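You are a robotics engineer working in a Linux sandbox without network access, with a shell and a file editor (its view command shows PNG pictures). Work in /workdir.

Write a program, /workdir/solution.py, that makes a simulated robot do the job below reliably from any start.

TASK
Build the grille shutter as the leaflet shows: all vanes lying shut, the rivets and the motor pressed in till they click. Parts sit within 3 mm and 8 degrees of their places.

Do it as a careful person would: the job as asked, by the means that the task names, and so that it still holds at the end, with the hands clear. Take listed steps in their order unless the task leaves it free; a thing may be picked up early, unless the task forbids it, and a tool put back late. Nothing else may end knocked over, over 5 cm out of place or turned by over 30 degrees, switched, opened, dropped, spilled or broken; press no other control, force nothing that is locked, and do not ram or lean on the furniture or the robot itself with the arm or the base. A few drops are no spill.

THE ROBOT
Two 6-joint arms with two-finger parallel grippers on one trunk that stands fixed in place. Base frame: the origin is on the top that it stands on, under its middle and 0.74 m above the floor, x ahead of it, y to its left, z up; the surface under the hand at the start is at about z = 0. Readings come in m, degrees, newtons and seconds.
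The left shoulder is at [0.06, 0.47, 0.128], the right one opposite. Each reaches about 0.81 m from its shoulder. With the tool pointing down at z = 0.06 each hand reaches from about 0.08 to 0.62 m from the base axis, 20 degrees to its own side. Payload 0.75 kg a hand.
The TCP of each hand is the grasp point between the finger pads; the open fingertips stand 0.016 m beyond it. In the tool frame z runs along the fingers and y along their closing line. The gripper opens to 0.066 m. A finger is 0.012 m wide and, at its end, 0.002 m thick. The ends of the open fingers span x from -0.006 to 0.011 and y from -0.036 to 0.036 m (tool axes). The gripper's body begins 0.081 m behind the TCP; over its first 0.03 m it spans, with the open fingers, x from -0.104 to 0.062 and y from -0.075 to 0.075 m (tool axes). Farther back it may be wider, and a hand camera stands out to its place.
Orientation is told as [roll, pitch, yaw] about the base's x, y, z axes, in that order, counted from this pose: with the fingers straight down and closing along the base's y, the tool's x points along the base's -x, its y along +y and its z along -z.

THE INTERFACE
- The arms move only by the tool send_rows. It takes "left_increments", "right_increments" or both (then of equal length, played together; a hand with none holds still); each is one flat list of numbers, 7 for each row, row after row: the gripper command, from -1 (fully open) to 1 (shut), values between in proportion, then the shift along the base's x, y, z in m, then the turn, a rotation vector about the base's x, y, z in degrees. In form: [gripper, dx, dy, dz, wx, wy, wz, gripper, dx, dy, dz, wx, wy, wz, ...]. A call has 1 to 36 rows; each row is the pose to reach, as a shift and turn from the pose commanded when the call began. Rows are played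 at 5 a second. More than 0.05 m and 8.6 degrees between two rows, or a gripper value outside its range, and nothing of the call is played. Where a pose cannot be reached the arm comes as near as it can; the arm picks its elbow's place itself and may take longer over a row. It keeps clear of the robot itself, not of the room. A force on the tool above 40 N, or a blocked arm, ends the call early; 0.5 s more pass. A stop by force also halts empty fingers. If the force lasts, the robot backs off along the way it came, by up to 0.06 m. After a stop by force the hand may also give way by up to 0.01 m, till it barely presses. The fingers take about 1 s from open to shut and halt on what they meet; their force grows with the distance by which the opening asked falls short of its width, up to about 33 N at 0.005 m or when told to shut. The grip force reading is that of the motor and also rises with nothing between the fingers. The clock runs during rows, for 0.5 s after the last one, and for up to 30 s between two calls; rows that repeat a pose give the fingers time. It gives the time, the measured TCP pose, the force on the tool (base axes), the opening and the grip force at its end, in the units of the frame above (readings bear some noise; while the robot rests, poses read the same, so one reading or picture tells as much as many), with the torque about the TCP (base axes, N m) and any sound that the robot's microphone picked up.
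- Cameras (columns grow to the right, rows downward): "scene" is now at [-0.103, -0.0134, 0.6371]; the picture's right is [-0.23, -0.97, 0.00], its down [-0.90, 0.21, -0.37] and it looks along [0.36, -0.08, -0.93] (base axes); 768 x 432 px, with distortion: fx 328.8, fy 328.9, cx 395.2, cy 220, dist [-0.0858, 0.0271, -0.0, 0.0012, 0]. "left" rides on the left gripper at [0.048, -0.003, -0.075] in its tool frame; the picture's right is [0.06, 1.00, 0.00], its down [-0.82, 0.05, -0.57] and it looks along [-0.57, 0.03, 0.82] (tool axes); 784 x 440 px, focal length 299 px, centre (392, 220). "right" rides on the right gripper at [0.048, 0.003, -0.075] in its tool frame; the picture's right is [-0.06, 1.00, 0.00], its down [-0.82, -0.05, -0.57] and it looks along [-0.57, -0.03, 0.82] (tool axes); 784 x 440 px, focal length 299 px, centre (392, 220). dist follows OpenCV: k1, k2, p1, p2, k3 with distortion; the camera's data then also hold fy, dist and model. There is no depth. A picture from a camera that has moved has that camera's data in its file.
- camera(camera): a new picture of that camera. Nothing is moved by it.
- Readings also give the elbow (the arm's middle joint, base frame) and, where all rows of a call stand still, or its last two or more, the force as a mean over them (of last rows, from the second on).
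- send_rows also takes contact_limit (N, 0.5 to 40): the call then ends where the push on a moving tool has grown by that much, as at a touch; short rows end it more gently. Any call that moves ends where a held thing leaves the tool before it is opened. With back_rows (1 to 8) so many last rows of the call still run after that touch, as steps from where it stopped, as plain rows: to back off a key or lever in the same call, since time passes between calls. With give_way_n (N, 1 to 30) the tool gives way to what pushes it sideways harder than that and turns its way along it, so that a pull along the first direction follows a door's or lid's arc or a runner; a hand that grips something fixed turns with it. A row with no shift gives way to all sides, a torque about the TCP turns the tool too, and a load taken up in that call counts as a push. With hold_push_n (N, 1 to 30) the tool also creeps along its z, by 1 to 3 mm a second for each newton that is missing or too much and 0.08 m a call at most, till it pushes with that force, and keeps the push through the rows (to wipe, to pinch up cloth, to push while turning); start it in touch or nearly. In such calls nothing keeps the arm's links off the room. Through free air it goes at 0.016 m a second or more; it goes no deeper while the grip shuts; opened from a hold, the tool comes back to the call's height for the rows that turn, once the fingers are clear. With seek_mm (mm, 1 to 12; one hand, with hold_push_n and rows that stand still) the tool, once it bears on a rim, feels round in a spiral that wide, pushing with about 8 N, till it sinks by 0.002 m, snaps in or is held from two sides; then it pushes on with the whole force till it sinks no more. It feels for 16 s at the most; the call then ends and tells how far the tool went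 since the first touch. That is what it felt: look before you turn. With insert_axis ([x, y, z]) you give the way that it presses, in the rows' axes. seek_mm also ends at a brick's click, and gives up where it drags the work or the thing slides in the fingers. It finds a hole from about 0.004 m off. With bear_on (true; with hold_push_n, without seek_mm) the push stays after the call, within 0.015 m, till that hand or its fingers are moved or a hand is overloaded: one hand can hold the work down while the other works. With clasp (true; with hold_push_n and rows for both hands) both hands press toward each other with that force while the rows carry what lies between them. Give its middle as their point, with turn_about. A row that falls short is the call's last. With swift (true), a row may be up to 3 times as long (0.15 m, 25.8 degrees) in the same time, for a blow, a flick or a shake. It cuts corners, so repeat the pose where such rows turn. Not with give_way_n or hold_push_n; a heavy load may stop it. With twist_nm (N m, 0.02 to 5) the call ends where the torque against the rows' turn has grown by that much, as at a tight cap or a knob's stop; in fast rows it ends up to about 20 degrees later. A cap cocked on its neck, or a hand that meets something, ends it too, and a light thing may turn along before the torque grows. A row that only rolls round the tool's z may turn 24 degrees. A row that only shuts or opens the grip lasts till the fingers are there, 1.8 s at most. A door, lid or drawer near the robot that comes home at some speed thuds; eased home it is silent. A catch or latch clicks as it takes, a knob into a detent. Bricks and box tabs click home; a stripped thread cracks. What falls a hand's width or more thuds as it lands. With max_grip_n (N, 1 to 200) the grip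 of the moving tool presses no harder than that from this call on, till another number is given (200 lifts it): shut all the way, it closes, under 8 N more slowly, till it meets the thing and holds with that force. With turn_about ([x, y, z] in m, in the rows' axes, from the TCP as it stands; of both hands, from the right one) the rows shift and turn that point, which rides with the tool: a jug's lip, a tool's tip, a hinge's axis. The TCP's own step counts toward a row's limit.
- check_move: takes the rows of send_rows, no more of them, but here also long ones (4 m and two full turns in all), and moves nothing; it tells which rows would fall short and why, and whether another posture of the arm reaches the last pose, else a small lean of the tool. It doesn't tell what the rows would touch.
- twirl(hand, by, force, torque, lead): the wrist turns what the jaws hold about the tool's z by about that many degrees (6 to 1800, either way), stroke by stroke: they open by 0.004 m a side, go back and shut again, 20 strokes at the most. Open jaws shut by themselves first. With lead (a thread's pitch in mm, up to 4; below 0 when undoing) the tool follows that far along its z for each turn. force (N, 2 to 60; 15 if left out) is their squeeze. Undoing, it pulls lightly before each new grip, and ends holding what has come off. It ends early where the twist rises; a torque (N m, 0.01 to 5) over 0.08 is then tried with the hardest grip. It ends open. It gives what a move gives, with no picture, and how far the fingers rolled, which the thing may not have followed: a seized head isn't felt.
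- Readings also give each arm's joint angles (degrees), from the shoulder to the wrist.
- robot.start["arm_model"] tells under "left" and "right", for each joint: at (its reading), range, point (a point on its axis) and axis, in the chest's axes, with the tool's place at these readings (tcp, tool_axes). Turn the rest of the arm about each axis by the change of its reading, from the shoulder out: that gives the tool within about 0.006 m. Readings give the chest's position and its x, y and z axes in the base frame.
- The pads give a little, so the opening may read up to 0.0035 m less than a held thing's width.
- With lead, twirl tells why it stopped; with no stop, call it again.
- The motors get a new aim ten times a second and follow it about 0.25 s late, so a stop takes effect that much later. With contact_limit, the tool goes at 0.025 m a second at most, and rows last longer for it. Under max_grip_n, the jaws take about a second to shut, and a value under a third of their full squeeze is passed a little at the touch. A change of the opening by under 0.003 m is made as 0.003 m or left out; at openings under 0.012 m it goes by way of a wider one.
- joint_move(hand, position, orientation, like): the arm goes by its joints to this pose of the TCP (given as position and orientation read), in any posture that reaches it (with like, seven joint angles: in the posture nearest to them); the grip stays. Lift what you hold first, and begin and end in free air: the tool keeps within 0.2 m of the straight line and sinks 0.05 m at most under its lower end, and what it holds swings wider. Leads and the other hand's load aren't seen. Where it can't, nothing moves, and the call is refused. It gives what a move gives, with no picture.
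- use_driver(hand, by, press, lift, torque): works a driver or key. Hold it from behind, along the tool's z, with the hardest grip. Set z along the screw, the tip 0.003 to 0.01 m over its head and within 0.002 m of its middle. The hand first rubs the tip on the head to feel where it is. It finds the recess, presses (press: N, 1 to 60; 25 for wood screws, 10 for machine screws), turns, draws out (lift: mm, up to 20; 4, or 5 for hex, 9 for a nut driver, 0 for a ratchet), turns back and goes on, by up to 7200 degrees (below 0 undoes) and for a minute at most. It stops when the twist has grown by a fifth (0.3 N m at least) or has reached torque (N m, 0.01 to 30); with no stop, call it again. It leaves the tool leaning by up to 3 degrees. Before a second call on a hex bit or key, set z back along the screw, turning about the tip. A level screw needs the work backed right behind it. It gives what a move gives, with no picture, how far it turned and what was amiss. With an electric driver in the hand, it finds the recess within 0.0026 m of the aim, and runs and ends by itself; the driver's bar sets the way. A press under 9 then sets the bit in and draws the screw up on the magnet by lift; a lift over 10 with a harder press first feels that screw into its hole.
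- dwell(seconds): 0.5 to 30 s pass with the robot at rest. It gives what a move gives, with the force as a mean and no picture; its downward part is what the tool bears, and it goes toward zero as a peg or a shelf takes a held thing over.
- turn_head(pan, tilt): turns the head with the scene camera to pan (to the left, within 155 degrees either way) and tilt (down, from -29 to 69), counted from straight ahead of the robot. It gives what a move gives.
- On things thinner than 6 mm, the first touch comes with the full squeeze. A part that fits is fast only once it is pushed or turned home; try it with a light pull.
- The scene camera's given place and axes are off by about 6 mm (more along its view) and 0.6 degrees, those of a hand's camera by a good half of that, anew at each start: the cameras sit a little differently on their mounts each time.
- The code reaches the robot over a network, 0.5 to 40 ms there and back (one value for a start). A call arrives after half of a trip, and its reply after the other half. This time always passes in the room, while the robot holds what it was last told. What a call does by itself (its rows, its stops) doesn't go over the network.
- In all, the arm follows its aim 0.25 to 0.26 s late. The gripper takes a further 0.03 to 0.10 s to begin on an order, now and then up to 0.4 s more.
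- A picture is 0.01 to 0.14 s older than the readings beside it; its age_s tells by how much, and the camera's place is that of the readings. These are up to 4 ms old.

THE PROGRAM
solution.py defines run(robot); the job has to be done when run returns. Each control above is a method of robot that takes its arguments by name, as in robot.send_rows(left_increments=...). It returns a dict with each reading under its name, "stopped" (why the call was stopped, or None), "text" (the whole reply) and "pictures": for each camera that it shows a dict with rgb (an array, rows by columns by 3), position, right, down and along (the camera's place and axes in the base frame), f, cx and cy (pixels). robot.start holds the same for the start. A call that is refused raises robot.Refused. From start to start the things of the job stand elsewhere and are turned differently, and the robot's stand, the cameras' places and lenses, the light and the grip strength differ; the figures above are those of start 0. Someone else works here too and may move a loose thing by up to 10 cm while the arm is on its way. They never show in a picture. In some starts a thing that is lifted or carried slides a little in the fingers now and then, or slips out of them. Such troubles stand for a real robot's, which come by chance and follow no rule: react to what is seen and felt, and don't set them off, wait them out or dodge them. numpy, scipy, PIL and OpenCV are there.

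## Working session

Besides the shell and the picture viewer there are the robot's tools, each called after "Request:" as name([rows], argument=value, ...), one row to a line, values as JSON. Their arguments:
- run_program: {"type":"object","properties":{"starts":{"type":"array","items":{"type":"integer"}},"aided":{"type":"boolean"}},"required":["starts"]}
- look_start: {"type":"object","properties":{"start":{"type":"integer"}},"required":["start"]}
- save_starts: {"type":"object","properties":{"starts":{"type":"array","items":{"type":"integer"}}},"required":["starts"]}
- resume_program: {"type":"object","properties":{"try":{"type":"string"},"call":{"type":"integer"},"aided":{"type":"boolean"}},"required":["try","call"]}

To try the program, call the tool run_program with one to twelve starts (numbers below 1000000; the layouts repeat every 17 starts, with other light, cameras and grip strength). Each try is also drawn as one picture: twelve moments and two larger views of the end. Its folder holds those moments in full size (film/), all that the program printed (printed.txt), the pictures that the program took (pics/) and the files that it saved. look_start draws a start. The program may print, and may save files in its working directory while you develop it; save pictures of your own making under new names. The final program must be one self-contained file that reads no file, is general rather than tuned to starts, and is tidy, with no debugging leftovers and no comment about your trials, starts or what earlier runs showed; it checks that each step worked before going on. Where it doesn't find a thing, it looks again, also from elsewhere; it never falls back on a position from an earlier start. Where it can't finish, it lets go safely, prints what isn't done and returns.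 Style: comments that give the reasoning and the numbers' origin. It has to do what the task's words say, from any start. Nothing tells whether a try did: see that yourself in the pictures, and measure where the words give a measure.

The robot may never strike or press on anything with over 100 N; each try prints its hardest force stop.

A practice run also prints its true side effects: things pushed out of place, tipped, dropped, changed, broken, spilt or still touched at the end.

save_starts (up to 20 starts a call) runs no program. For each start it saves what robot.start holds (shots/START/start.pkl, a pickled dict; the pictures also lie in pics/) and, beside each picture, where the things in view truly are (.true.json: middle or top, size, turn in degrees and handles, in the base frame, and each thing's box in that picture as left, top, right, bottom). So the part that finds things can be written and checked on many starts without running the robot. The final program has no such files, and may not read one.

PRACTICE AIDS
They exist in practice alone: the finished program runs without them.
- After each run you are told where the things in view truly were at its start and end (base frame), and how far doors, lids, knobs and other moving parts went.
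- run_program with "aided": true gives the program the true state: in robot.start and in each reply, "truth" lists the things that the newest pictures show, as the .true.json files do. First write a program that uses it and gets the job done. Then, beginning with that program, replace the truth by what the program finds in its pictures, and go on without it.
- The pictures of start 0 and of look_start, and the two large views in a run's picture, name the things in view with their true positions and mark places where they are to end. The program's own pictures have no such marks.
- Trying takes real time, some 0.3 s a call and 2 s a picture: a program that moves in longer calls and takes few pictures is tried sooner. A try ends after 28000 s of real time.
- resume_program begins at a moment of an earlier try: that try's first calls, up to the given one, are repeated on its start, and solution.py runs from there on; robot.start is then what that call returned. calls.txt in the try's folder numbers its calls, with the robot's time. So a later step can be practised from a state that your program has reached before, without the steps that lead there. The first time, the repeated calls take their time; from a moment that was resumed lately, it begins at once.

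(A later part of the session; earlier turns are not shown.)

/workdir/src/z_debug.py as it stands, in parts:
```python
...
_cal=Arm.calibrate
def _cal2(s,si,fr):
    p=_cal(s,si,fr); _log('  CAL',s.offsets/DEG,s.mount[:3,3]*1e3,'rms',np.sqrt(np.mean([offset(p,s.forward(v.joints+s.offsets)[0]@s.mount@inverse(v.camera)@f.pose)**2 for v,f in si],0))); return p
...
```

```bash
cd /workdir; cat src/a_geo.py
```

```text
"""Builds the grille shutter in the leaflet's order: drive vane, three vanes, two keeper bars,
two rivets, motor.

The fits leave about a millimetre of play, but the arms read their poses several millimetres
and degrees wrong. So the scene camera only says roughly where things lie. Each arm first
learns its own errors from views of the frame; then every part is measured with the hand's
camera before it is gripped, in the fingers, over its seat and once more after it is let go.

Poses are 4 x 4 matrices in metres. Shapes are written in millimetres.
"""
import itertools
from dataclasses import dataclass

import cv2
import numpy as np
from scipy.optimize import least_squares
from scipy.spatial import ConvexHull
from scipy.spatial.transform import Rotation

MM = 0.001
DEG = np.pi / 180
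MM_DEG = np.repeat([MM, DEG], 3)


class Setback(Exception):
    """A step did not work out. It may be tried again after a fresh look."""


# ---------------------------------------------------------------------------------- poses

def pose(position=(0, 0, 0), rotation=np.eye(3)):
    T = np.eye(4)
    T[:3, :3], T[:3, 3] = rotation, position
    return T


def motion(d):
    """Pose from a shift (m) and a rotation vector (rad)."""
    return pose(d[:3], cv2.Rodrigues(np.array(d[3:], float))[0])


def shift(x=0, y=0, z=0):
    """A shift in millimetres."""
    return pose(np.array([x, y, z]) * MM)


def turn(x=0, y=0, z=0):
    """A turn by a rotation vector in degrees."""
    return motion(np.array([0, 0, 0, x, y, z]) * DEG)


def inverse(T):
    return pose(-T[:3, :3].T @ T[:3, 3], T[:3, :3].T)


def apply(T, points):
    return points @ T[:3, :3].T + T[:3, 3]


def rotvec(R):
    return Rotation.from_matrix(R).as_rotvec()


def offset(A, B):
    """Where B lies as seen from A: three millimetres and three degrees."""
    D = inverse(A) @ B
    return np.r_[D[:3, 3], rotvec(D[:3, :3])] / MM_DEG


def difference(A, B):
    """The shift (m) and turn (rad) from A to B, along the base's axes."""
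    return np.r_[B[:3, 3] - A[:3, 3], rotvec(B[:3, :3] @ A[:3, :3].T)]


def heading(T):
    """Direction of a pose's x axis over the table, in degrees."""
    return np.arctan2(T[1, 0], T[0, 0]) / DEG


def norm(v):
    return np.linalg.norm(v, axis=-1)


# --------------------------------------------------------------------------------- shapes

# Colours as ranges of log brightness, log red/green and log blue/yellow, each counted from the
# table top's value. That takes out a camera's exposure and colour cast.
COLOURS = {
    "table": ((-0.6, 0.15), (-0.02, 0.03), (-0.04, 0.03)),
    "black": ((-9.0, -0.8), (-0.12, 0.10), (-0.15, 0.25)),
    "hole": ((-9.0, -0.3), (-0.12, 0.10), (-0.15, 0.25)),
    "grey": ((-0.7, -0.05), (-0.11, -0.02), (0.12, 0.25)),
    "white": ((0.05, 0.7), (-0.10, 0.0), (0.09, 0.27)),
    "yellow": ((-1.3, 0.2), (-0.02, 0.30), (-3.0, -0.35)),
    "green": ((-1.4, 0.2), (-0.35, -0.09), (-1.2, -0.2)),
    "red": ((-1.6, 0.05), (0.4, 2.0), (-0.8, 0.35)),
    "blue": ((-1.5, 0.0), (-0.7, -0.2), (0.45, 1.3)),
}
COLOUR_NAMES = list(COLOURS)
COLOUR_NOISE = np.array([0.12, 0.04, 0.035], np.float32)
TABLE = COLOUR_NAMES.index("table")


def box(x0, x1, y0, y1, z0, z1):
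    return np.array(list(itertools.product((x0, x1), (y0, y1), (z0, z1))), float)


def lathe(x, y, rings, sides=24):
    """Corners of an upright round piece; rings are (height, radius)."""
    a = np.arange(sides) * 2 * np.pi / sides
    return np.vstack([np.c_[x + r * np.cos(a), y + r * np.sin(a), np.full(sides, z)]
                      for z, r in rings])


class Solid:
    """A thing made of convex pieces, each given as (colour, corners)."""

    def __init__(self, name, pieces, spacing=2):
        self.name = name
        self.colours = [COLOUR_NAMES.index(colour) for colour, _ in pieces]
        self.pieces = [corners * MM for _, corners in pieces]
        self.corners = np.vstack(self.pieces)
        self.middle = (self.corners.min(0) + self.corners.max(0)) / 2
        self.balls = [(v.mean(0), norm(v - v.mean(0)).max()) for v in self.pieces]
        self.planes = []
        samples = []
        for v in self.pieces:
            hull = ConvexHull(v)
            faces = hull.equations
            self.planes.append(faces[np.unique(faces.round(5) + 0.0, True, axis=0)[1]])
            for f, k in np.argwhere(hull.neighbors > np.arange(len(faces))[:, None]):
                normals = faces[[f, hull.neighbors[f, k]], :3]
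                if normals[0] @ normals[1] < 0.9999:
                    a, b = v[np.delete(hull.simplices[f], k)]
                    n = max(1, round(norm(b - a) / (spacing * MM)))
                    samples += [(a + (b - a) * (i + 0.5) / n, (b - a) / norm(b - a), *normals)
                                for i in range(n)]
        self.samples = np.array(samples)

    def edges(self, eye):
        """Points on outlines and sharp creases that face the eye, and the edges' directions."""
        point, along, n1, n2 = self.samples.transpose(1, 0, 2)
        front1, front2 = ((eye - point) * n1).sum(1) > 0, ((eye - point) * n2).sum(1) > 0
        keep = (front1 != front2) | (front1 & ((n1 * n2).sum(1) < 0.8))
        return point[keep], along[keep]


def cast(camera, rays, bodies):
    """Depth, surface normal and colour of what rays from a camera meet among (solid, pose)s."""
    depth = np.full(len(rays), np.inf)
    normal = np.tile([0.0, 0.0, 1.0], (len(rays), 1))
    colour = np.full(len(rays), TABLE)
    length2 = (rays * rays).sum(1)
    for solid, T in bodies:
        local = inverse(T) @ camera
        eye, D = local[:3, 3], rays @ local[:3, :3].T
        for planes, (centre, radius), paint in zip(solid.planes, solid.balls, solid.colours):
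            c = centre - eye
            j = np.flatnonzero(c @ c - (D @ c) ** 2 / length2 < radius ** 2)
            if not len(j):
                continue
            slope = D[j] @ planes[:, :3].T + 1e-15
            t = -(planes[:, :3] @ eye + planes[:, 3]) / slope
            entries = np.where(slope < 0, t, -np.inf)
            entry, leave = entries.max(1), np.where(slope < 0, np.inf, t).min(1)
            hit = (entry > 0) & (entry < leave) & (entry < depth[j])
            depth[j[hit]], colour[j[hit]] = entry[hit], paint
            normal[j[hit]] = planes[entries[hit].argmax(1), :3] @ T[:3, :3].T
    return depth, normal, colour


# All sizes below were measured on the parts with the hand cameras. The frame's x runs along
# its rails, away from the motor's end, and its y toward the motor's tray.
PITCH = 44
NOTCHES = [-81 + PITCH * k for k in range(4)]
RAIL_Y, RAIL_TOP, NOTCH_FLOOR, PIN_TOP = 62, 19.6, 9.8, 28.5
RIVET_X, END_BAR_X = -15, 96
TRAY_Y, TRAY_FLOOR, TRAY_TOP = 88.1, 4.2, 10.2
BAR_TOP, STEM, HOLDER_TOP = 12, 20, 26


def frame_pieces():
    inner, outer, end, hole = 53.9, 70, 102.8, 3.8
    pieces = [box(s * 89.3, s * end, -inner, inner, 0, RAIL_TOP) for s in (-1, 1)]
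    for s in (-1, 1):
        y0, y1 = s * inner, s * outer
        pieces.append(box(-end, end, y0, y1, 0, NOTCH_FLOOR))
        # The rail's upper half is cut by the notches, whose mouths flare, and the rivet's hole.
        cuts = sorted([(-end, -end), (end, end)]
                      + [(RIVET_X + d * hole,) * 2 for d in (-1, 1)]
                      + [(x + d * 4, x + d * 5.3) for x in NOTCHES for d in (-1, 1)])
        for (x0, top0), (x1, top1) in zip(cuts[::2], cuts[1::2]):
            pieces.append(np.vstack([box(x0, x1, y0, y1, NOTCH_FLOOR, RAIL_TOP - 2),
                                     box(top0, top1, y0, y1, RAIL_TOP, RAIL_TOP)]))
        pieces += [box(RIVET_X - hole, RIVET_X + hole, y, s * (RAIL_Y + d * hole),
                       NOTCH_FLOOR, RAIL_TOP) for y, d in ((y0, -1), (y1, 1))]
        # Ledges on which the shut blades rest, and the pins for the keeper bar.
        pieces += [box(x + 22.2, x + 35.8, s * 45.1, y0, 0, NOTCH_FLOOR) for x in NOTCHES]
        pieces += [lathe(RIVET_X + d * PITCH, s * RAIL_Y,
                         [(RAIL_TOP, 2.85), (25.6, 2.85), (PIN_TOP, 1.5)], 12) for d in (-1, 1)]
    pieces += [box(-106.8, -55.2, outer, 109.2, 0, TRAY_FLOOR),
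               box(-106.8, -103.8, outer, 109.2, TRAY_FLOOR, TRAY_TOP),
               box(-58.2, -55.2, outer, 109.2, TRAY_FLOOR, TRAY_TOP),
               box(-103.8, -58.2, 106.2, 109.2, TRAY_FLOOR, TRAY_TOP)]
    return [("black", corners) for corners in pieces]


def vane_pieces(colour, front):
    """Rib, blade and the two stubs, of which the front one is longer on the drive vane."""
    stubs = [lathe(0, 3.5, [(a, 3.5), (b, 3.5)])[:, [0, 2, 1]]
             for a, b in ((-69, -53), (53, front))]
    rib, blade = box(-6, 6, -53, 53, 1.2, 18), box(6, 36, -53, 53, 1.2, 4)
    return [(colour, corners) for corners in (rib, blade, *stubs)]


FRAME = Solid("frame", frame_pieces(), 3)
DRIVE = Solid("drive vane", vane_pieces("yellow", 83))
VANE = Solid("vane", vane_pieces("grey", 69))
BAR = Solid("keeper bar", [("white", box(-80, 80, -8, 8, 0, BAR_TOP))]
            + [("hole", lathe(x, 0, [(-0.02, r), (BAR_TOP + 0.02, r)]))
               for x, r in ((-PITCH, 3.55), (0, 4.2), (PITCH, 3.55))])
RIVET = Solid("rivet", [("red", lathe(0, 0, [(0, 8), (9.5, 8), (12, 6.7)])),
                        ("red", lathe(0, 0, [(-STEM, 1.8), (4 - STEM, 3.5), (0, 3.5)]))], 1)
MOTOR = Solid("motor", [
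    ("green", np.vstack([box(-22, 22, -15.5, 15.5, 15.5, 34.5), box(-20.5, 20.5, -17, 17, 15.5, 34.5),
                         box(-20.5, 20.5, -15.5, 15.5, 14, 36)])),
    ("green", box(-22, -4.5, -17, 17, 1.8, 14)),
    ("green", box(4.5, 22, -17, 17, 1.8, 14)),
    ("black", box(-4.5, 4.5, 0, 16, 1.8, 14)),
    ("black", box(-8.8, 8.8, 17, 28.7, 18.5, 29.3)),
    ("white", box(-17, 17, -10, 10, 35, 36.02))], 1.5)
# As much of the holder as lies round one rivet, in the rivet's axes.
SOCKET = Solid("holder", [("blue", box(-20, 20, -20, 20, -HOLDER_TOP, 0))])

FINGERTIP, PAD_X = 16.3, 3.2  # where the middle of the fingers' ends lies in the tool's axes


def finger_pieces(opening):
    """The two wedges of the fingers, then their two knuckles, in the tool's axes."""
    wedge = np.vstack([box(-1.5, 8.25, 0, 2.4, FINGERTIP, FINGERTIP),
                       box(-34.45, 26.95, 9.1, 40.9, -75, -75)])
    knuckle = lathe(20, -54, [(7, 11.5), (26, 11.5)], 12)[:, [0, 2, 1]]
    return [("black", (corners + (0, opening / 2, 0)) * (1, side, 1))
            for corners in (wedge, knuckle) for side in (-1, 1)]


OPEN_FINGERS = Solid("fingers", finger_pieces(66)[:2], 1)
```

```bash
cd /workdir; cat src/b_vision.py
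```

```text
# --------------------------------------------------------------------------------- seeing

def camera_pose(picture):
    axes = np.c_[picture["right"], picture["down"], picture["along"]]
    return pose(picture["position"], Rotation.from_matrix(axes).as_matrix())


class Colours:
    """Tells how well each pixel of a picture matches the colours of the job."""

    def __init__(self, rgb, table_hue=None, shade=0.0):
        self.shade = np.float32([shade, 0, 0])
        r, g, b = cv2.split(np.log(cv2.GaussianBlur(rgb.astype(np.float32), (0, 0), 0.8) + 8))
        values = np.dstack([(r + g + b) / 3, r - g, b - (r + g) / 2])
        # The table is the commonest hue in the brighter part of the picture.
        bright = values[::3, ::3].reshape(-1, 3)
        bright = bright[bright[:, 0] >= np.median(bright[:, 0])]
        self.hue = table_hue
        if table_hue is None:
            hues = bright[bright[:, 2] <= np.percentile(bright[:, 2], 60), 1:]
            self.hue = max(hues[::len(hues) // 60], key=lambda h: (norm(hues - h) < 0.025).sum())
        miss = norm(bright[:, 1:] - self.hue)
        level = np.percentile(bright[miss <= max(0.04, np.percentile(miss, 1)), 0], 60)
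        self.values = values - np.float32([level, *self.hue])
        self.cache = {}

    def distance(self, colour):
        if colour not in self.cache:
            low, high = np.float32(COLOURS[COLOUR_NAMES[colour]]).T
            excess = self.values - self.values.clip(low - self.shade, high)
            self.cache[colour] = norm(excess / COLOUR_NOISE)
        return self.cache[colour]

    def share(self, colour, *rivals):
        """1 where a pixel has the colour, 0 where it has a rival's, little where it has none."""
        rival = np.minimum(np.min([self.distance(r) for r in rivals], axis=0), 3) + 0.05
        return rival ** 2 / (rival ** 2 + (self.distance(colour) + 0.05) ** 2)

    def contrast(self, a, b):
        """A picture that is higher by about 1 where it has colour a than where it has b."""
        if (a, b) not in self.cache:
            lighter = COLOURS[COLOUR_NAMES[a]][0][1] - COLOURS[COLOUR_NAMES[b]][0][1]
            order = np.sign(lighter) * (abs(lighter) > 0.6)
            self.cache[a, b] = np.float32((self.share(a, b) - self.share(b, a)) / 2
                                          + 0.3 * order * self.values[..., 0])
        return self.cache[a, b]


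class View:
    """A picture from a hand's camera, with the arm's posture and the fingers in front of it."""

    def __init__(self, picture, joints, tool, mount, opening, table_hue):
        self.image = cv2.GaussianBlur(picture["rgb"].astype(np.float32), (0, 0), 0.6)
        # The hand's own shadow takes up to half of the light.
        self.colours = Colours(picture["rgb"], table_hue, shade=0.6)
        self.focal = picture["f"]
        self.centre = np.array([picture["cx"], picture["cy"]]) - 0.5
        self.joints, self.tool, self.camera = joints, tool, tool @ mount
        self.hand = Solid("hand", finger_pieces(opening / MM), 100)

    def project(self, points):
        return self.focal * points[..., :2] / np.maximum(points[..., 2:], MM) + self.centre

    def rays(self, pixels):
        return np.c_[(pixels - self.centre) / self.focal, np.ones(len(pixels))]

    def inside(self, pixels):
        return (abs(pixels - self.centre) < self.centre - 3).all(-1)

    def index(self, pixels):
        rows, columns = self.image.shape[:2]
        return ((pixels[..., 1] + 0.5).clip(0, rows - 1).astype(int),
                (pixels[..., 0] + 0.5).clip(0, columns - 1).astype(int))


class Outline:
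    """The edges that a view should show of a solid at a pose, with the colours either side."""

    def __init__(self, view, solid, T, others):
        self.view = view
        M = inverse(view.camera) @ T
        points, along = solid.edges(inverse(M)[:3, 3])
        keep = view.inside(view.project(apply(M, points)))
        points, along = points[keep], along[keep]
        seen = apply(M, points)
        pixels = view.project(seen)
        tangent = view.project(apply(M, points + 1e-4 * along)) - pixels
        across = tangent[:, ::-1] * (-1, 1) / (norm(tangent)[:, None] + 1e-12)

        # An edge counts if nothing hides it and no second edge blurs into it.
        probes = np.vstack([pixels + k * across for k in (-1.6, -0.1, 0.1, 1.6)])
        bodies = [(solid, T), *others] + [(view.hand, view.tool)] * (solid is not OPEN_FINGERS)
        depth, normal, colour = (a.reshape(4, len(pixels), *a.shape[1:])
                                 for a in cast(view.camera, view.rays(probes), bodies))

        def alike(i, j, cosine):
            return (colour[i] == colour[j]) & ((normal[i] * normal[j]).sum(1) > cosine)

        keep = (alike(0, 1, 0.72) & alike(2, 3, 0.72) & ~alike(1, 2, 0.85)
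                & (depth[1:3].min(0) > seen[:, 2] - 1.5 * MM))
        self.points, self.pixels, self.across = points[keep], pixels[keep], across[keep]
        self.before, self.after = colour[1, keep], colour[2, keep]
        self.contrasting = self.before != self.after

        # Pixels that each edge moves across itself per small motion of the solid.
        seen = seen[keep]
        lever = np.c_[self.across, -(self.across * seen[:, :2]).sum(1) / seen[:, 2]]
        lever = view.focal * lever / seen[:, 2:] @ M[:3, :3]
        self.jacobian = np.c_[lever, np.cross(self.points, lever)]

    def colour_pairs(self):
        for a, b in sorted(set(zip(self.before, self.after))):
            if a != b:
                yield (self.before == a) & (self.after == b), self.view.colours.contrast(a, b)

    def search(self, reach):
        """Finds each edge within reach pixels across it; returns its shift and a weight."""
        steps = np.arange(-reach - 3, reach + 3.1, 0.5)
        lines = self.pixels[:, None] + steps[:, None] * self.across[:, None]
        along = self.across[:, None, ::-1] * (1, -1)

        def sample(image, where):
            return cv2.remap(image, where.astype(np.float32), None, cv2.INTER_CUBIC,
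                             borderMode=cv2.BORDER_REPLICATE)

        profile = sum(sample(self.view.image, lines + k * along) for k in (-1, 0, 1)) / 3
        slope = norm(profile[:, 6:-4] - profile[:, 4:-6]) / np.sqrt(3)
        left, middle, right = slope[:, :-2], slope[:, 1:-1], slope[:, 2:]
        # Creases within one colour are easily mistaken, so they count only at close range.
        belief = np.full(middle.shape, 0.6 if reach < 4 else 0.05)
        for rows, contrast in self.colour_pairs():
            c = sample(contrast, lines[rows])
            belief[rows] = (c[:, :-12] + c[:, 3:-9] - c[:, 9:-3] - c[:, 12:]) / 2
        belief = belief.clip(0.02, 0.6) / 0.6
        score = (((middle > left) & (middle >= right)) * np.sqrt(middle) * belief
                 * self.view.inside(lines[:, 6:-6])
                 * np.exp(-0.5 * (steps[6:-6] / reach) ** 2))
        best = np.arange(len(score)), score.argmax(1)
        bend = np.maximum((2 * middle - left - right)[best], 1e-6)
        found = steps[6:-6][best[1]] + (0.25 * (right - left)[best] / bend).clip(-0.5, 0.5)
        return found, (score[best] > 0) * belief[best] * ((middle[best] - 2) / 8).clip(0, 1)


def rough_fit(view, solid, guess, spread, others):
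    """Tries a cloud of poses and draws it in on those with the right colours along the edges."""
    outline = Outline(view, solid, guess, others)
    chosen = np.flatnonzero(outline.contrasting)
    if len(chosen) < 8:
        return guess
    chosen = chosen[np.linspace(0, len(chosen) - 1, min(len(chosen), 110)).astype(int)]
    layer, layers = np.zeros(len(outline.points), int), []
    for rows, contrast in outline.colour_pairs():
        layer[rows] = len(layers)
        layers.append(contrast)
    layers, layer = np.array(layers), layer[chosen]
    points, across = outline.points[chosen], outline.across[chosen]
    M = inverse(view.camera) @ guess
    random = np.random.default_rng(0)
    best = np.zeros((1, 6))
    for count, scatter, gap in ((2500, 1, 7), (800, 0.35, 6), (600, 0.18, 4), (500, 0.08, 3)):
        cloud = best[random.integers(len(best), size=count)]
        cloud = np.vstack([best, cloud + scatter * random.standard_normal((count, 6))])
        d = cloud * spread
        R = Rotation.from_rotvec(d[:, 3:]).as_matrix()
        pixels = view.project(apply(M, points @ R.transpose(0, 2, 1) + d[:, None, :3]))
        score = sum(-k * layers[(layer, *view.index(pixels + k * gap * across))] for k in (-1, 1))
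        best = cloud[np.argsort(0.003 * (cloud ** 2).sum(1) - score.mean(1))[:15]]
    return guess @ motion(best[0] * spread)


@dataclass
class Fit:
    pose: np.ndarray
    quality: float = 0.0           # share of the expected outline that was found
    information: np.ndarray = None  # inverse covariance, in the solid's own axes


def fit(view, solid, guess, spread, others=()):
    """Fits a solid's edges to a view. spread: how far off the guess may be (3 mm, 3 degrees)."""
    spread = np.array(spread) * MM_DEG
    T = rough_fit(view, solid, guess, spread, others)
    for reach in (9, 6, 4, 3, 2, 2):
        outline = Outline(view, solid, T, others)
        if outline.contrasting.sum() < 8:
            return Fit(guess)
        found, trust = outline.search(reach)
        J, pull = outline.jacobian, offset(T, guess) * MM_DEG / spread ** 2
        d = np.zeros(6)
        for k in range(6):
            weight = trust / (1 + ((found - J @ d) * (1 + 0.7 * k) / reach) ** 2)
            information = J.T @ (J * weight[:, None])
            d = np.linalg.solve(information + np.diag(spread ** -2), J.T @ (weight * found) + pull)
        T = T @ motion(d)
    matched = (abs(found - J @ d) < 1.3) & (trust > 0.15)
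    return Fit(T, matched[outline.contrasting].mean(), information)


class Overview:
    """The scene camera's picture, redrawn as a map of the table."""

    CELL = 2 * MM
    CORNER = np.array([-0.22, -0.52])
    SIZE = (350, 520)

    def __init__(self, picture, height):
        cells = np.indices(self.SIZE).reshape(2, -1).T
        self.places = (self.CORNER + cells * self.CELL).reshape(*self.SIZE, 2)
        points = np.c_[self.places.reshape(-1, 2), np.full(len(cells), height)]
        seen = apply(inverse(camera_pose(picture)), points)
        x, y = seen[:, :2].T / seen[:, 2]
        k1, k2, p1, p2, k3 = picture.get("dist", np.zeros(5))
        r2 = x * x + y * y
        radial = 1 + r2 * (k1 + r2 * (k2 + r2 * k3))
        u = picture["f"] * (x * radial + 2 * p1 * x * y + p2 * (r2 + 2 * x * x))
        v = picture.get("fy", picture["f"]) * (y * radial + 2 * p2 * x * y + p1 * (r2 + 2 * y * y))
        pixels = np.float32(np.c_[u + picture["cx"], v + picture["cy"]] - 0.5)
        self.colours = Colours(cv2.remap(picture["rgb"], pixels.reshape(*self.SIZE, 2), None,
                                         cv2.INTER_LINEAR))

    def find(self, solid, rest):
        """Places where the solid may lie in the attitude rest, as (score, pose), best first."""
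        def share(name):
            # Seen from afar under the lamps, the black frame shines as light as a grey vane.
            alike = {name, "hole", "grey" if name == "black" else name}
            return self.colours.share(COLOUR_NAMES.index(name), *(
                k for k, rival in enumerate(COLOUR_NAMES) if rival not in alike))

        shares = {k: share(COLOUR_NAMES[k]) for k in set(solid.colours)}
        cluttered = (shares[solid.colours[0]] + (self.colours.distance(TABLE) / 2).clip(0, 1)) / 2
        rest = pose(apply(rest, solid.middle) * (-1, -1, 0)) @ rest
        extent = abs(apply(rest, solid.corners)[:, :2]).max(0)
        half = int(norm(extent) / self.CELL) + 7
        angles, scores = np.arange(-180, 180, 7.5), []
        for angle in angles:
            paint = np.zeros((2 * half + 1, 2 * half + 1), np.uint8)
            for corners, colour in zip(solid.pieces, solid.colours):
                cells = apply(turn(z=angle) @ rest, corners)[:, 1::-1] / self.CELL + half
                hull = cv2.convexHull((cells * 8).round().astype(np.int32))
                cv2.fillConvexPoly(paint, hull, colour, shift=3)
            # A thing has its own colours inside and mostly bare table in a ring around it.
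            body = np.float32(paint != TABLE)
            ring = cv2.dilate(body, np.ones((11, 11))) - cv2.dilate(body, np.ones((5, 5)))
            scores.append(sum(cv2.filter2D(shares[k], -1, (paint == k) / body.sum())
                              for k in shares) - cv2.filter2D(cluttered, -1, ring / ring.sum()))
        best, which = np.max(scores, axis=0), np.argmax(scores, axis=0)
        # Bins and the leaflet's drawings, farther out, have the parts' colours too.
        best[self.places[..., 0] > 0.42] = 0
        found = []
        while best.max() > 0.25 and len(found) < 6:
            cell = np.unravel_index(best.argmax(), self.SIZE)
            place = pose((*self.places[cell], 0)) @ turn(z=angles[which[cell]])
            found.append((best[cell], place @ rest))
            apart = abs((self.places - place[:2, 3]) @ place[:2, :2])
            best[(apart < 1.7 * extent).all(2)] = 0
        return found
```

```bash
cd /workdir; cat src/c_arm.py
```

```text
# --------------------------------------------------------------------------------- moving

DOWN = pose(rotation=np.diag([-1.0, 1.0, -1.0]))
TIPS = shift(PAD_X, 0, FINGERTIP)
JOINTS = [0, 1, 3, 4, 5, 6]  # the readings list a seventh joint that these arms do not have
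# How far a joint's aim has to lead before friction lets it move, and its N m per radian.
DEAD_BAND = np.array([0.25, 0.62, 0.43, 0.03, 0.08, 0.17]) * DEG
STIFFNESS = np.array([43, 265, 227, 10, 37, 10])
HAND_WEIGHT = 11              # the arm sags as under so many newtons at the tool
STRAIGHTEST_ELBOW = 24 * DEG  # the arm is stretched out at a reading of 11 degrees
BERTH = 0.17                  # kept from the post and the arm's foot, for hand and load to turn


def raised(T, millimetres):
    return shift(z=millimetres) @ T


def between(A, B, t):
    d = difference(A, B) * t
    return pose(A[:3, 3] + d[:3], motion(d)[:3, :3] @ A[:3, :3])


class Arm:
    """One arm with its camera. Its poses are true ones: readings corrected by joint offsets."""

    def __init__(self, robot, side):
        self.robot, self.side = robot, side
        self.sign = 1 if side == "left" else -1
        model, chest = robot.start["arm_model"][side], (0, 0, robot.start["chest position"][2])
        self.home = np.radians(model["at"])[JOINTS]
        self.limits = np.radians(model["range"])[JOINTS]
        self.limits[2, 0] = STRAIGHTEST_ELBOW
        self.axes = np.array(model["axis"])[JOINTS]
        self.axes /= norm(self.axes)[:, None]
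        self.pivots = np.array(model["point"])[JOINTS] + chest
        self.shoulder = self.pivots[1, :2]
        self.home_tool = pose(np.add(model["tcp"], chest),
                              Rotation.from_matrix(np.transpose(model["tool_axes"])).as_matrix())
        self.mount = inverse(self.home_tool) @ camera_pose(robot.start["pictures"][side])
        self.offsets = np.zeros(6)
        self.joints = self.home
        self.slack = np.zeros(6)  # where each joint stands in its dead band, from -1 to 1
        self.aim = self.home + self.lag(self.home)
        self.grip, self.opening = -1.0, robot.start[side + "_grip_width"]
        self.wrist = apply(inverse(self.home_tool), self.pivots[4])
        stretched = self.forward(np.r_[self.home[:2], STRAIGHTEST_ELBOW + 6 * DEG, self.home[3:]])
        self.span = norm(apply(stretched[0], self.wrist) - self.pivots[1])
        self.table_hue = None
        self.reply = robot.start

    def forward(self, joints):
        """The tool's pose and Jacobian at these joint angles."""
        T, axes, pivots = np.eye(4), [], []
        for axis, pivot, angle in zip(self.axes, self.pivots, joints - self.home):
            axes.append(T[:3, :3] @ axis)
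            pivots.append(apply(T, pivot))
            R = cv2.Rodrigues(axis * angle)[0]
            T = T @ pose(pivot - R @ pivot, R)
        T = T @ self.home_tool
        return T, np.c_[np.cross(axes, T[:3, 3] - pivots), axes].T

    def solve(self, target, joints):
        """Joint angles near the given ones that put the tool at the target."""
        for _ in range(40):
            T, J = self.forward(joints)
            step = np.linalg.lstsq(J, difference(T, target), rcond=None)[0]
            joints = joints + step / max(1, abs(step).max() / 0.3)
            if abs(step).max() < 1e-4:
                return joints
        raise Setback(f"a pose is out of the {self.side} arm's reach")

    def joints_for(self, target, near=None):
        """The joint readings at which the tool truly is at the target."""
        joints = self.solve(target, self.home if near is None else near) - self.offsets
        joints = (joints + np.pi) % (2 * np.pi) - np.pi
        if (joints < self.limits[:, 0] + DEG).any() or (joints > self.limits[:, 1] - DEG).any():
            raise Setback(f"a pose is beyond the {self.side} arm's joint limits")
        return joints

    @property
    def tool(self):
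        return self.forward(self.joints + self.offsets)[0]

    def rows(self, aims):
        start = self.forward(self.aim)[0]
        rows = [(self.grip, *difference(start, self.forward(aim)[0]) / np.repeat([1, DEG], 3))
                for aim in aims]
        return {self.side + "_increments": np.ravel(rows).tolist()}

    def play(self, aims, **options):
        """Sends joint aims as rows and reads where the arm got to."""
        for i in range(0, len(aims), 36):
            batch = aims[i:i + 36]
            self.reply = reply = self.robot.send_rows(**self.rows(batch), **options)
            angles = Rotation.from_euler("xyz", reply[self.side + "_orientation"], degrees=True)
            read = pose(reply[self.side + "_position"], angles.as_matrix()) @ DOWN
            self.joints = self.solve(read, np.radians(reply[self.side + "_joint angles"])[JOINTS])
            self.opening, self.aim = reply[self.side + "_grip_width"], batch[-1]
            trouble = reply["stopped"] or next((k for k in reply if "out of reach" in k), None)
            if trouble:
                # The robot has dropped its aim and holds the arm where it is.
                self.aim = self.joints + self.lag(self.joints)
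                raise Setback(trouble)

    def path(self, targets, stride):
        """Joint readings along straight lines through the targets, stride mm a row at most."""
        path, here = [self.joints], self.tool
        for target in targets:
            d = difference(here, target) / MM_DEG
            count = int(max(norm(d[:3]) / stride, norm(d[3:]) / 7)) + 1
            for k in range(count):
                path.append(self.joints_for(between(here, target, (k + 1) / count), path[-1]))
            here = target
        return path[1:]

    def lag(self, joints):
        """How far the aims have to lead the joints, for the arm's weight and its friction."""
        return HAND_WEIGHT * self.forward(joints)[1][2] / STIFFNESS + self.slack * DEAD_BAND

    def surplus(self):
        """The lag beyond that: a small error of the model in free air, a push when touching."""
        return self.aim - self.joints - self.lag(self.joints)

    def follow(self, path, surplus):
        aims = []
        for last, joints in zip([self.joints] + path, path):
            self.slack = (self.slack + (joints - last) / (0.08 * DEG)).clip(-1, 1)
            aims.append(joints + self.lag(joints) + surplus)
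        self.play(aims)

    def move(self, *targets, stride=30):
        self.follow(self.path(targets, stride), 0)

    def rest(self):
        """Waits in free air until the arm has stopped swaying, and learns from where it is."""
        for _ in range(4):
            before = self.tool
            self.play([self.aim])
            if norm(offset(before, self.tool)[:3]) < 0.7:
                break
        self.aim = self.aim - 0.5 * self.surplus()

    def settle(self, target, tolerance):
        """Corrects until the fingertips are within the tolerance (tool axes; mm and degrees).

        The joints stick and jump, so each correction lands a little at random; the demand is
        eased step by step so that the last landing is one of the better ones.
        """
        def error(joints):
            return offset(target @ TIPS, self.forward(joints + self.offsets)[0] @ TIPS) / tolerance

        for k in range(25):
            miss, allowed = error(self.joints), 1 + (k / 14) ** 2
            if abs(miss).max() < allowed:
                return
            if norm(self.forward(self.joints)[1][:3] @ self.surplus()) > 14 * MM:
                break
            # The wrist has the least friction and the shoulder the most, so it is used last.
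            J = np.transpose([error(self.joints + 1e-4 * e) - miss for e in np.eye(6)]) / 1e-4
            for used in ((0, 0, 0, 1, 1, 1), (0, 0, 1, 1, 1, 1), (1, 0, 1, 1, 1, 1), 1):
                step = np.linalg.lstsq(J * used, -miss, rcond=None)[0]
                if abs(miss + J @ step).max() < 0.75 * allowed:
                    break
            self.follow([self.joints + 0.7 * step], self.surplus())
        raise Setback(f"the {self.side} hand does not get to its place")

    def lower(self, target, stride=4):
        """Sinks gently to a pose, pushing a few newtons at most; returns the mm still missing."""
        for _ in range(2):
            self.follow(self.path([target], stride), self.surplus())
            missing = (self.tool[2, 3] - target[2, 3]) / MM
            if not 1.2 < missing < 5:
                break
        return missing

    def lift(self, millimetres):
        """Takes any push off and raises the hand."""
        self.move(self.drawn_in(raised(self.tool, millimetres)), stride=8)

    def press(self, floor):
        """Pushes down ever harder, without slipping below a height; tells if something clicked.

        Each joint's aim leads by just the torque that the push needs of it, so the soft arm
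        pushes straight. Push fits take up to 24 N.
        """
        start, per_newton = self.aim, -self.forward(self.joints)[1][2] / STIFFNESS
        for force in (6, 12, 18, 24, 29, 33):
            self.play([start + per_newton * (force - k) for k in (3, 1.5, 0)])
            if "click" in self.reply["text"] or self.tool[2, 3] < floor:
                break
        clicked = "click" in self.reply["text"]
        eased = self.aim - self.surplus()
        self.play([(self.aim + eased) / 2, eased])
        return clicked

    def drawn_in(self, T):
        """The pose, moved level toward the shoulder as far as the arm's length demands."""
        wrist = apply(T, self.wrist) - self.pivots[1]
        excess = 1 - np.sqrt(max(0, self.span ** 2 - wrist[2] ** 2)) / norm(wrist[:2])
        return pose(-max(0, excess) * wrist * (1, 1, 0)) @ T

    def route(self, target, height):
        """Waypoints up to a height, round the post and the arm's own foot, and to the target."""
        def clear(T):
            place = T[:3, 3].copy()
            for centre in (np.zeros(2), self.shoulder):
                away = place[:2] - centre
                place[:2] = centre + away * max(1, BERTH / norm(away))
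            return self.drawn_in(pose(place, T[:3, :3]))

        start, end = (self.drawn_in(raised(T, max(0, height - T[2, 3] / MM)))
                      for T in (self.tool, target))
        d = difference(start, end) / MM_DEG
        if norm(d[:2]) < 50 and norm(d[3:]) < 20:
            return [start, end, target]
        first, last = self.joints_for(start, self.joints), self.joints_for(end)
        way = []
        for t in np.linspace(0, 1, 5):
            # Turning as the joints would keeps the wrist within its range.
            rotation = self.forward(first + t * (last - first) + self.offsets)[0][:3, :3]
            way.append(clear(pose(between(clear(start), clear(end), t)[:3, 3], rotation)))
        return [start, *way, end, target]

    def travel(self, target, height=100):
        self.move(*self.route(target, height))
        self.rest()

    def reaches(self, *targets):
        """Whether the arm gets to the first pose and on to the others, clear of the robot."""
        try:
            way = self.route(targets[0], 100) + list(targets[1:])
            aims = [self.joints_for(T) for T in way]
            return "fall short" not in self.robot.check_move(**self.rows(aims))["text"]
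        except (Setback, self.robot.Refused):
            return False

    def park(self):
        """Beside the work, out of the other arm's way and the scene camera's."""
        place = pose((0.26, 0.36 * self.sign, 0.2)) @ DOWN
        if norm(difference(self.tool, place)[:3]) > 0.04:
            self.travel(place, 120)

    def set_opening(self, millimetres):
        """Takes effect with the next move."""
        self.grip = 1 - millimetres / 33

    def fingers(self, millimetres):
        self.set_opening(millimetres)
        self.play([self.aim] * 3)

    def look(self):
        picture = self.robot.camera(camera=self.side)["pictures"][self.side]
        return View(picture, self.joints, self.tool, self.mount, self.opening, self.table_hue)

    def sighting(self, point, yaw, inward, forward, distance):
        """A pose that shows a point above the fingertips, leaning toward shoulder and front."""
        T = turn(x=-self.sign * inward) @ turn(y=forward) @ turn(z=-self.sign * yaw) @ DOWN
        return pose(point - apply(T @ self.mount @ turn(x=18), np.array([0, 0, distance]))) @ T

    def calibrate(self, sightings, frame, mount):
        """Finds the joint offsets at which all (view, fit)s show one frame; returns its pose."""
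        seen = [(view.joints, inverse(view.camera) @ found.pose,
                 # No view is trusted to better than 0.3 mm and 0.1 degrees.
                 np.linalg.cholesky(np.linalg.inv(
                     np.linalg.inv(found.information + np.eye(6))
                     + np.diag(np.repeat([0.3, 0.1], 3) * MM_DEG) ** 2)).T)
                for view, found in sightings]

        def unpack(x):
            """x counts in the errors to be expected of joints, mount and scene camera."""
            return (x[:6] * 2.5 * DEG, TIPS @ turn(*0.2 * x[6:9]) @ inverse(TIPS) @ mount,
                    frame @ shift(*6 * x[9:11]) @ turn(z=4 * x[11]))

        def residuals(x):
            offsets, camera, place = unpack(x)
            return np.concatenate([x] + [
                weight @ (offset(place, self.forward(joints + offsets)[0] @ camera @ M) * MM_DEG)
                for joints, M, weight in seen])

        self.offsets, self.mount, place = unpack(
            least_squares(residuals, np.zeros(12), loss="soft_l1", f_scale=2).x)
        return place
```

```bash
cd /workdir; cat src/d_job.py; cat src/z_debug.py; cat dev/build.sh
```

```text
# -------------------------------------------------------------------------------- the job

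# A tool pointing down on a part, closing along the part's x, with its camera on the -y side.
ACROSS = turn(z=90) @ DOWN
CARRY = 55  # mm of air under a carried part; the tallest thing passed is 44 mm high


def pinch(x, y, z, yaw=0):
    """The tool's pose on a part, with the middle of the fingers' ends at this point of it."""
    return shift(x, y, z) @ turn(z=yaw) @ ACROSS @ inverse(TIPS)


@dataclass(eq=False)
class Part:
    name: str
    solid: Solid
    side: str          # the arm on whose side it lies
    seat: np.ndarray   # its pose in the frame
    grip: np.ndarray
    width: float       # mm between the fingers
    entry: float       # mm above its seat at which it first meets the work
    pressed: bool = False


PARTS = [
    *(Part(f"vane {k + 1}", VANE if k else DRIVE, "left", shift(x, 0, NOTCH_FLOOR),
           pinch(0, -16, 9 if k else 12), 12, RAIL_TOP - NOTCH_FLOOR) for k, x in enumerate(NOTCHES)),
    *(Part(f"{name} keeper bar", BAR, "right", shift(RIVET_X, y, RAIL_TOP),
           pinch(8, 0, 3, 90), 16, PIN_TOP - RAIL_TOP)
      for name, y in (("far", RAIL_Y), ("near", -RAIL_Y))),
    *(Part(f"{name} rivet", RIVET, "right", shift(RIVET_X, y, RAIL_TOP + BAR_TOP),
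           pinch(0, 0, 2.5), 16, STEM, True) for name, y in (("far", RAIL_Y), ("near", -RAIL_Y))),
    Part("motor", MOTOR, "right", shift(NOTCHES[0], TRAY_Y, TRAY_FLOOR), pinch(0, 0, 18), 44,
         13, True),
]


FOUND = 0.55  # fits of a thing that is there score 0.7 to 1, fits of nothing below 0.35


def with_holder(part, T):
    return [(SOCKET, T)] if part.solid is RIVET else []


def limited(part, spread):
    """A rivet's turn about its stem can't be seen, so it is held fixed."""
    return np.r_[spread[:5], 0.01 if part.solid is RIVET else spread[5]]


class Job:
    def __init__(self, robot):
        self.robot = robot
        self.arms = {side: Arm(robot, side) for side in ("left", "right")}
        self.frame = None
        self.fitted = []

    def assembly(self):
        return [(FRAME, self.frame)] + [(part.solid, self.frame @ part.seat) for part in self.fitted]

    def survey(self, solid):
        for arm in self.arms.values():
            arm.park()
        rest = shift(z=HOLDER_TOP if solid is RIVET else 0)
        picture = self.robot.camera(camera="scene")["pictures"]["scene"]
        found = Overview(picture, 0.8 * apply(rest, solid.corners)[:, 2].max()).find(solid, rest)
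        return [T for _, T in found
                if not any(part.solid is solid and norm(offset(self.frame @ part.seat, T)[:2]) < 35
                           for part in self.fitted)]

    def calibrate(self, arm):
        rough = self.frame = self.survey(FRAME)[0]
        sightings, stated, mounts = [], arm.mount, []
        for spec in ((90, 10, 0, 0.28), (90, 35, 0, 0.30), (170, 25, 0, 0.22), (135, 10, 15, 0.16),
                     (45, 15, 30, 0.2), (0, 25, 10, 0.27), (0, 35, 0, 0.17), (0, 8, 0, 0.16)):
            target = arm.sighting(self.frame[:3, 3], *spec)
            if not arm.reaches(target):
                continue
            arm.travel(target, 0)
            view = arm.look()
            fingers = fit(view, OPEN_FINGERS, view.camera @ inverse(stated), (4, 4, 6, .3, .3, .3))
            if fingers.quality > FOUND:
                mounts.append(offset(stated, inverse(fingers.pose) @ view.camera))
            found = fit(view, FRAME, self.frame, (18, 18, 12, 3, 3, 5))
            if found.quality > 0.6 and mounts:
                sightings.append((view, found))
                self.frame = arm.calibrate(sightings, rough, stated @ motion(np.median(mounts, axis=0) * MM_DEG))
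        arm.table_hue = np.median([view.colours.hue for view, _ in sightings], axis=0)

    def locate(self, part, arm):
        for T in self.survey(part.solid)[:3]:
            if part.solid is BAR and T[1, 0] > 0:
                T = T @ turn(z=180)
            if part.solid in (RIVET, MOTOR):
                T = T @ turn(z=-90 - heading(T))
            if not arm.reaches(raised(T @ part.grip, 70), T @ part.grip):
                continue
            arm.set_opening(66)
            arm.travel(raised(T @ part.grip, 70))
            view = arm.look()
            found = max((fit(view, part.solid, T @ turn(z=a), limited(part, (12, 12, 2, 1, 1, 10)),
                             with_holder(part, T))
                         for a in (range(0, 360, 45) if part.solid is MOTOR else [0])),
                        key=lambda f: f.quality)
            if found.quality > FOUND:
                return found.pose
        raise Setback("it is nowhere to be seen")

    def fetch(self, part, arm):
        T = self.locate(part, arm)
        arm.set_opening(part.width + 20)
        depth = (part.solid.corners[:, 2].max() - part.grip[2, 3]) / MM + FINGERTIP
        arm.move(raised(T @ part.grip, depth + 12))
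        arm.settle(raised(T @ part.grip, depth + 8), (2, 2, 3, 1, 1, 1))
        found = fit(arm.look(), part.solid, T, limited(part, (3, 3, 1.5, .5, .5, 2)),
                    with_holder(part, T))
        if found.quality < FOUND:
            raise Setback("it is no longer where it lay")
        T = found.pose
        arm.move(raised(T @ part.grip, 1), stride=8)
        arm.settle(T @ part.grip, (.8, .8, .9, .6, .6, .8))
        arm.fingers(0)
        held = inverse(arm.tool) @ T
        self.check_grip(part, arm)
        arm.lift(CARRY)
        return self.in_hand(part, arm, arm.look(), shift(y=-held[1, 3] / MM) @ held)

    def check_grip(self, part, arm):
        if not -4 < arm.opening / MM - part.width < 1:
            raise Setback("it is not between the fingers")

    def in_hand(self, part, arm, view, held):
        self.check_grip(part, arm)
        axes = abs(held[:3, :3].T)
        for slide, swing in ((1, 1), (4, 6), (8, 15)):
            spread = np.r_[axes @ (slide, 0.5, slide), axes @ (1, swing, 1)]
            found = fit(view, part.solid, view.tool @ held, limited(part, spread), self.assembly())
            if found.quality > 0.7:
                break
        if found.quality < FOUND:
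            raise Setback("it sits askew in the fingers")
        return inverse(view.tool) @ found.pose

    def place(self, part, arm, held):
        def target(height):
            return raised(self.frame @ part.seat @ inverse(held), height)

        def measure(spread, least):
            view = arm.look()
            now = self.in_hand(part, arm, view, held)
            others = self.assembly()[1:] + [(part.solid, view.tool @ now)]
            found = fit(view, FRAME, self.frame, spread, others)
            if found.quality < least:
                raise Setback("the frame is not where it was")
            if found.quality > FOUND:
                self.frame = found.pose
            return now

        for _ in range(4):
            inward = self.frame[:3, 1] * -0.4 * part.seat[1, 3]
            arm.travel(arm.drawn_in(pose(inward) @ target(part.entry + 40)), arm.tool[2, 3] / MM)
            held = measure((5, 5, 2, .4, .4, 2), FOUND)
            arm.move(target(part.entry + 9))
            arm.settle(target(part.entry + 6), (2, 2, 2, 1, 1, 1))
            held = measure((.5, .5, .5, .1, .1, .15), 0.25)
            arm.settle(target(part.entry + 3), (.45, .6, 1.5, .6, .6, .4))
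            if part.pressed:
                if arm.lower(target(part.entry - 7)) < 4 and arm.lower(target(2)) < 3.5:
                    print("click", arm.press(target(-3)[2, 3]))
                    held = measure((2, 2, 1, .2, .2, 1), 0)
                    break
            else:
                arm.lower(target(1 if part.solid is DRIVE else 0))
                held = measure((.5, .5, .5, .1, .1, .15), 0)
                miss = offset(self.frame @ part.seat, arm.tool @ held)
                if (abs(miss) < (2, 2, 4, 2.5, 2.5, 2)).all():
                    break
            arm.lift(part.entry + 10)
        else:
            raise Setback("it does not go in")
        arm.fingers(part.width + 8)
        arm.lift(25)
        arm.set_opening(66)
        arm.lift(20)
        arm.rest()
        view = arm.look()
        self.fitted.append(part)
        self.frame = fit(view, FRAME, self.frame, (3, 3, 1, .3, .3, 1), self.assembly()[1:]).pose
        found = fit(view, part.solid, self.frame @ part.seat, limited(part, (2, 2, 3, 2, 2, 2)),
                    self.assembly()[:-1])
        print(part.name, offset(self.frame @ part.seat, found.pose).round(1))


def run(robot):
    job = Job(robot)
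    robot.turn_head(pan=0, tilt=68)
    for side in ("right", "left"):
        job.calibrate(job.arms[side])
    for side, arm in job.arms.items():
        for part in PARTS:
            if part.side == side:
                for _ in range(3):
                    try:
                        job.place(part, arm, job.fetch(part, arm))
                        break
                    except Setback as why:
                        print(part.name, why)
                        if arm.grip > 0.9 and arm.opening > 0.004:
                            return
                        arm.lift(30)
                else:
                    return


# ======== DEBUG
import pickle as _pk, sys as _sys, traceback as _tb, time as _time
np.set_printoptions(suppress=True,linewidth=250,precision=2)
_L=[]; _N=[0,0]; _F=[]; _V=[]
def _log(*a): _L.append(' '.join(str(x) for x in a))
def _who():
    f=_sys._getframe(2); s=[]
    while f and f.f_code.co_name!='run':
        if f.f_code.co_name[0] not in '<_': s.append(f.f_code.co_name)
        f=f.f_back
    return '<'.join(s[:3])
_fit=fit
def _fit2(view,solid,guess,spread,others=(),**k):
    r=_fit(view,solid,guess,spread,others,**k)
    _log(f'   F{len(_F)} pic{view.n}',_who(),solid.name,'q%.2f'%r.quality,'d',offset(guess,r.pose),'at',r.pose[:3,3]*1e3,'%.1f'%heading(r.pose))
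    _F.append(dict(n=view.n,side=view.side,tool=view.tool,camera=view.camera,opening=view.opening,hue=view.colours.hue,solid=solid.name,guess=guess,spread=spread,others=[(s.name,T) for s,T in others],pose=r.pose,q=r.quality,joints=view.joints,k=k))
    return r
fit=_fit2
_look=Arm.look
def _look2(s):
    v=_look(s); v.n=_N[0]; _V.append(v.n); v.side=s.side; v.opening=s.opening; return v
Arm.look=_look2
_play=Arm.play
def _play2(s,aims,**o):
    try: _play(s,aims,**o)
    finally:
        r=s.reply; T=s.tool
        ex={k:v for k,v in r.items() if not k.startswith(('left_','right_','chest','head','left joints allow','right joints allow')) and k not in('text','time','pictures','truth','arm_model') and v is not None}
        _log(f'c{_N[0]} t{r["time"]:.0f}',s.side[0],_who(),len(aims),(T[:3,3]*1e3).round(1),Rotation.from_matrix((T@DOWN)[:3,:3]).as_euler('xyz',degrees=True).round(1),'F',r[s.side+'_force'],'w%.1f'%(s.opening*1e3),r[s.side+'_grasp_force'],ex or '')
        _P.append(dict(n=_N[0],who=_who(),side=s.side,q=s.joints,aim=s.aim,aims=aims,F=r[s.side+'_force']+r[s.side+'_moment'],J=s.forward(s.joints)[1],T=T))
_P=[]
Arm.play=_play2
_cal=Arm.calibrate
def _cal2(s,si,fr):
    p=_cal(s,si,fr); _log('  CAL',s.offsets/DEG,s.mount[:3,3]*1e3,'rms',np.sqrt(np.mean([offset(p,s.forward(v.joints+s.offsets)[0]@s.mount@inverse(v.camera)@f.pose)**2 for v,f in si],0))); return p
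Arm.calibrate=_cal2
_find=Overview.find
def _find2(s,solid,*a,**k):
    r=_find(s,solid,*a,**k); _log('  SURVEY',_N[0],solid.name,[('%.2f'%c,*(T[:2,3]*1e3).round().tolist(),round(heading(T))) for c,T in r]); return r
Overview.find=_find2
class _R:
    def __init__(s,r): s.r=r; s.start=r.start; s.Refused=r.Refused
    def __getattr__(s,k):
        def f(**a):
            _N[0]+=1; r=getattr(s.r,k)(**a)
            if k=='check_move' and 'fall short' in r['text']: _log('  CHECK',r['text'][:200])
            return r
        return f
_print=print
def print(*a): _print(*a); _log('PRINT',*a)
_run=run
def run(robot):
    try: _run(_R(robot))
    except Exception: print(_tb.format_exc()[-900:])
    finally:
        _print('calls',_N[0],'cpu %.0f'%_time.process_time())
        open('log.txt','w').write('\n'.join(_L)+'\n'); _pk.dump((_F,_P,_V),open('fits.pkl','wb'))
cd /workdir; if [ "$1" = final ]; then cat src/[a-y]_*.py > solution.py; else cat src/[a-z]_*.py $1 > solution.py; fi; python -c "import ast;ast.parse(open('solution.py').read())"
```

```bash
cd /workdir; python - <<'E'
s=open('src/z_debug.py').read()
s=s.replace("def _cal2(s,si,fr):\n    p=_cal(s,si,fr);","def _cal2(s,si,fr,m):\n    p=_cal(s,si,fr,m);")
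open('src/z_debug.py','w').write(s)
E
sh dev/build.sh; cat dev/ed.py; cat dev/show.py; cat dev/lib.py
```

```text
def sub(f,a,b,n=1):
    f='/workdir/src/'+f; s=open(f).read(); assert s.count(a)>=1,(f,a); open(f,'w').write(s.replace(a,b,n))
def cut(f,a,b,new):
    f='/workdir/src/'+f; s=open(f).read(); i=s.index(a); j=s.index(b,i) if b else len(s); open(f,'w').write(s[:i]+new+s[j:])
A,B,C,D='a_geo.py','b_vision.py','c_arm.py','d_job.py'
exec(open('/workdir/dev/lib.py').read())
# show.py run k,k,k [mode: full|mid|zoom] [refit]
mode=sys.argv[3] if len(sys.argv)>3 else 'full'; ims=[]
for rn,ks in zip(sys.argv[1].split(';'),sys.argv[2].split(';')):
  r=Run(rn)
  for k in eval(ks+','):
    v,S,g,sp,o=r.args(k); T=r.F[k]['pose']
    if 'refit' in sys.argv: f=fit(v,S,g,sp,o); T=f.pose; print(k,'%.2f'%f.quality,offset(g,T))
    z,bx={'full':(1,None),'mid':(2,(242,0,542,220)),'zoom':(4,(332,90,452,220))}[mode]
    im=draw(v,[] if 'raw' in sys.argv else [(S,T)],z,bx,o).copy(); cv2.putText(im,str(k),(5,im.shape[0]-8),0,.7,(0,0,255),2); ims.append(im)
sheet(ims,min(len(ims),{'full':2,'mid':3,'zoom':4}[mode]))
import glob,pickle,json,sys,time
for _f in sorted(glob.glob('/workdir/src/[a-y]_*.py')): exec(compile(open(_f).read(),_f,'exec'))
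np.set_printoptions(suppress=True,linewidth=200,precision=2)
NAME={'shutter frame':(FRAME,(2,-19.7,0)),'drive vane':(DRIVE,(-15,-7,0)),'shutter vane':(VANE,(-15,0,0)),'keeper bar':(BAR,(0,0,0)),'push rivet':(RIVET,(0,0,26)),'shutter motor':(MOTOR,(0,-5,0))}
def tpose(t): return pose((*t['centre'][:2],0))@turn(z=t['yaw'])@shift(*NAME[t['name']][1])
def truth(i): return [(NAME[t['name']][0],tpose(t)) for t in json.load(open(f'/workdir/shots/{i}/pics/000_scene.true.json'))['things'] if t['name'] in NAME]
def draw(v,items,z=2,box=None,others=()):
    im=cv2.resize((255*(v.image[...,::-1].clip(0,255)/255.)**.7).astype(np.uint8),None,fx=z,fy=z,interpolation=cv2.INTER_CUBIC)
    if 'hand' in sys.argv:
        for P in v.hand.pieces: cv2.polylines(im,[cv2.convexHull(((v.project(apply(inverse(v.camera)@v.tool,P))+.5)*z).astype(np.int32))],True,(255,255,0),1)
    for k,(S,T) in enumerate(items):
        o=Outline(v,S,T,list(others)+items[:k]+items[k+1:])
        if not len(o.pixels): continue
        f,w=o.search(2)
        for u,ok,c in zip(o.pixels,(abs(f)<1.3)&(w>.15),o.contrasting): cv2.circle(im,tuple(np.rint(((u+.5)*z-.5)*8).astype(int)),8,(0,200,0) if ok else (0,0,255) if c else (255,0,255),-1,cv2.LINE_AA,3)
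    if box: im=im[box[1]*z:box[3]*z,box[0]*z:box[2]*z]
    return im
def sheet(ims,n=2,f='/workdir/dev/a.png'):
    ims=list(ims)
    while len(ims)%n: ims.append(ims[0]*0)
    cv2.imwrite(f,np.vstack([np.hstack(ims[i:i+n]) for i in range(0,len(ims),n)]))
SOL={s.name:s for s in list(globals().values()) if isinstance(s,Solid)}
class Run:
    def __init__(s,name):
        s.d=glob.glob(f'/workdir/runs/{name}')[0]; s.F,s.P=pickle.load(open(s.d+'/fits.pkl','rb'))[:2]
        ns=sorted({f['n'] for f in s.F}); fs=sorted([f for f in glob.glob(s.d+'/pics/*.png') if 'scene' not in f and '/000_' not in f],key=lambda f:int(f.split('/')[-1].split('_')[0]))
        x=pickle.load(open(s.d+'/fits.pkl','rb'))
        if len(x)>2: ns=x[2]
        s.file=dict(zip(ns,fs))
    def view(s,k):
        f=s.F[k]; p=dict(rgb=cv2.imread(s.file[f['n']])[...,::-1],f=298.8,cx=392,cy=220)
        return View(p,f['joints'],f['tool'],inverse(f['tool'])@f['camera'],f['opening'],f['hue'])
    def args(s,k): f=s.F[k]; return s.view(k),SOL[f['solid']],f['guess'],f['spread'],[(SOL[n],T) for n,T in f['others']]
```

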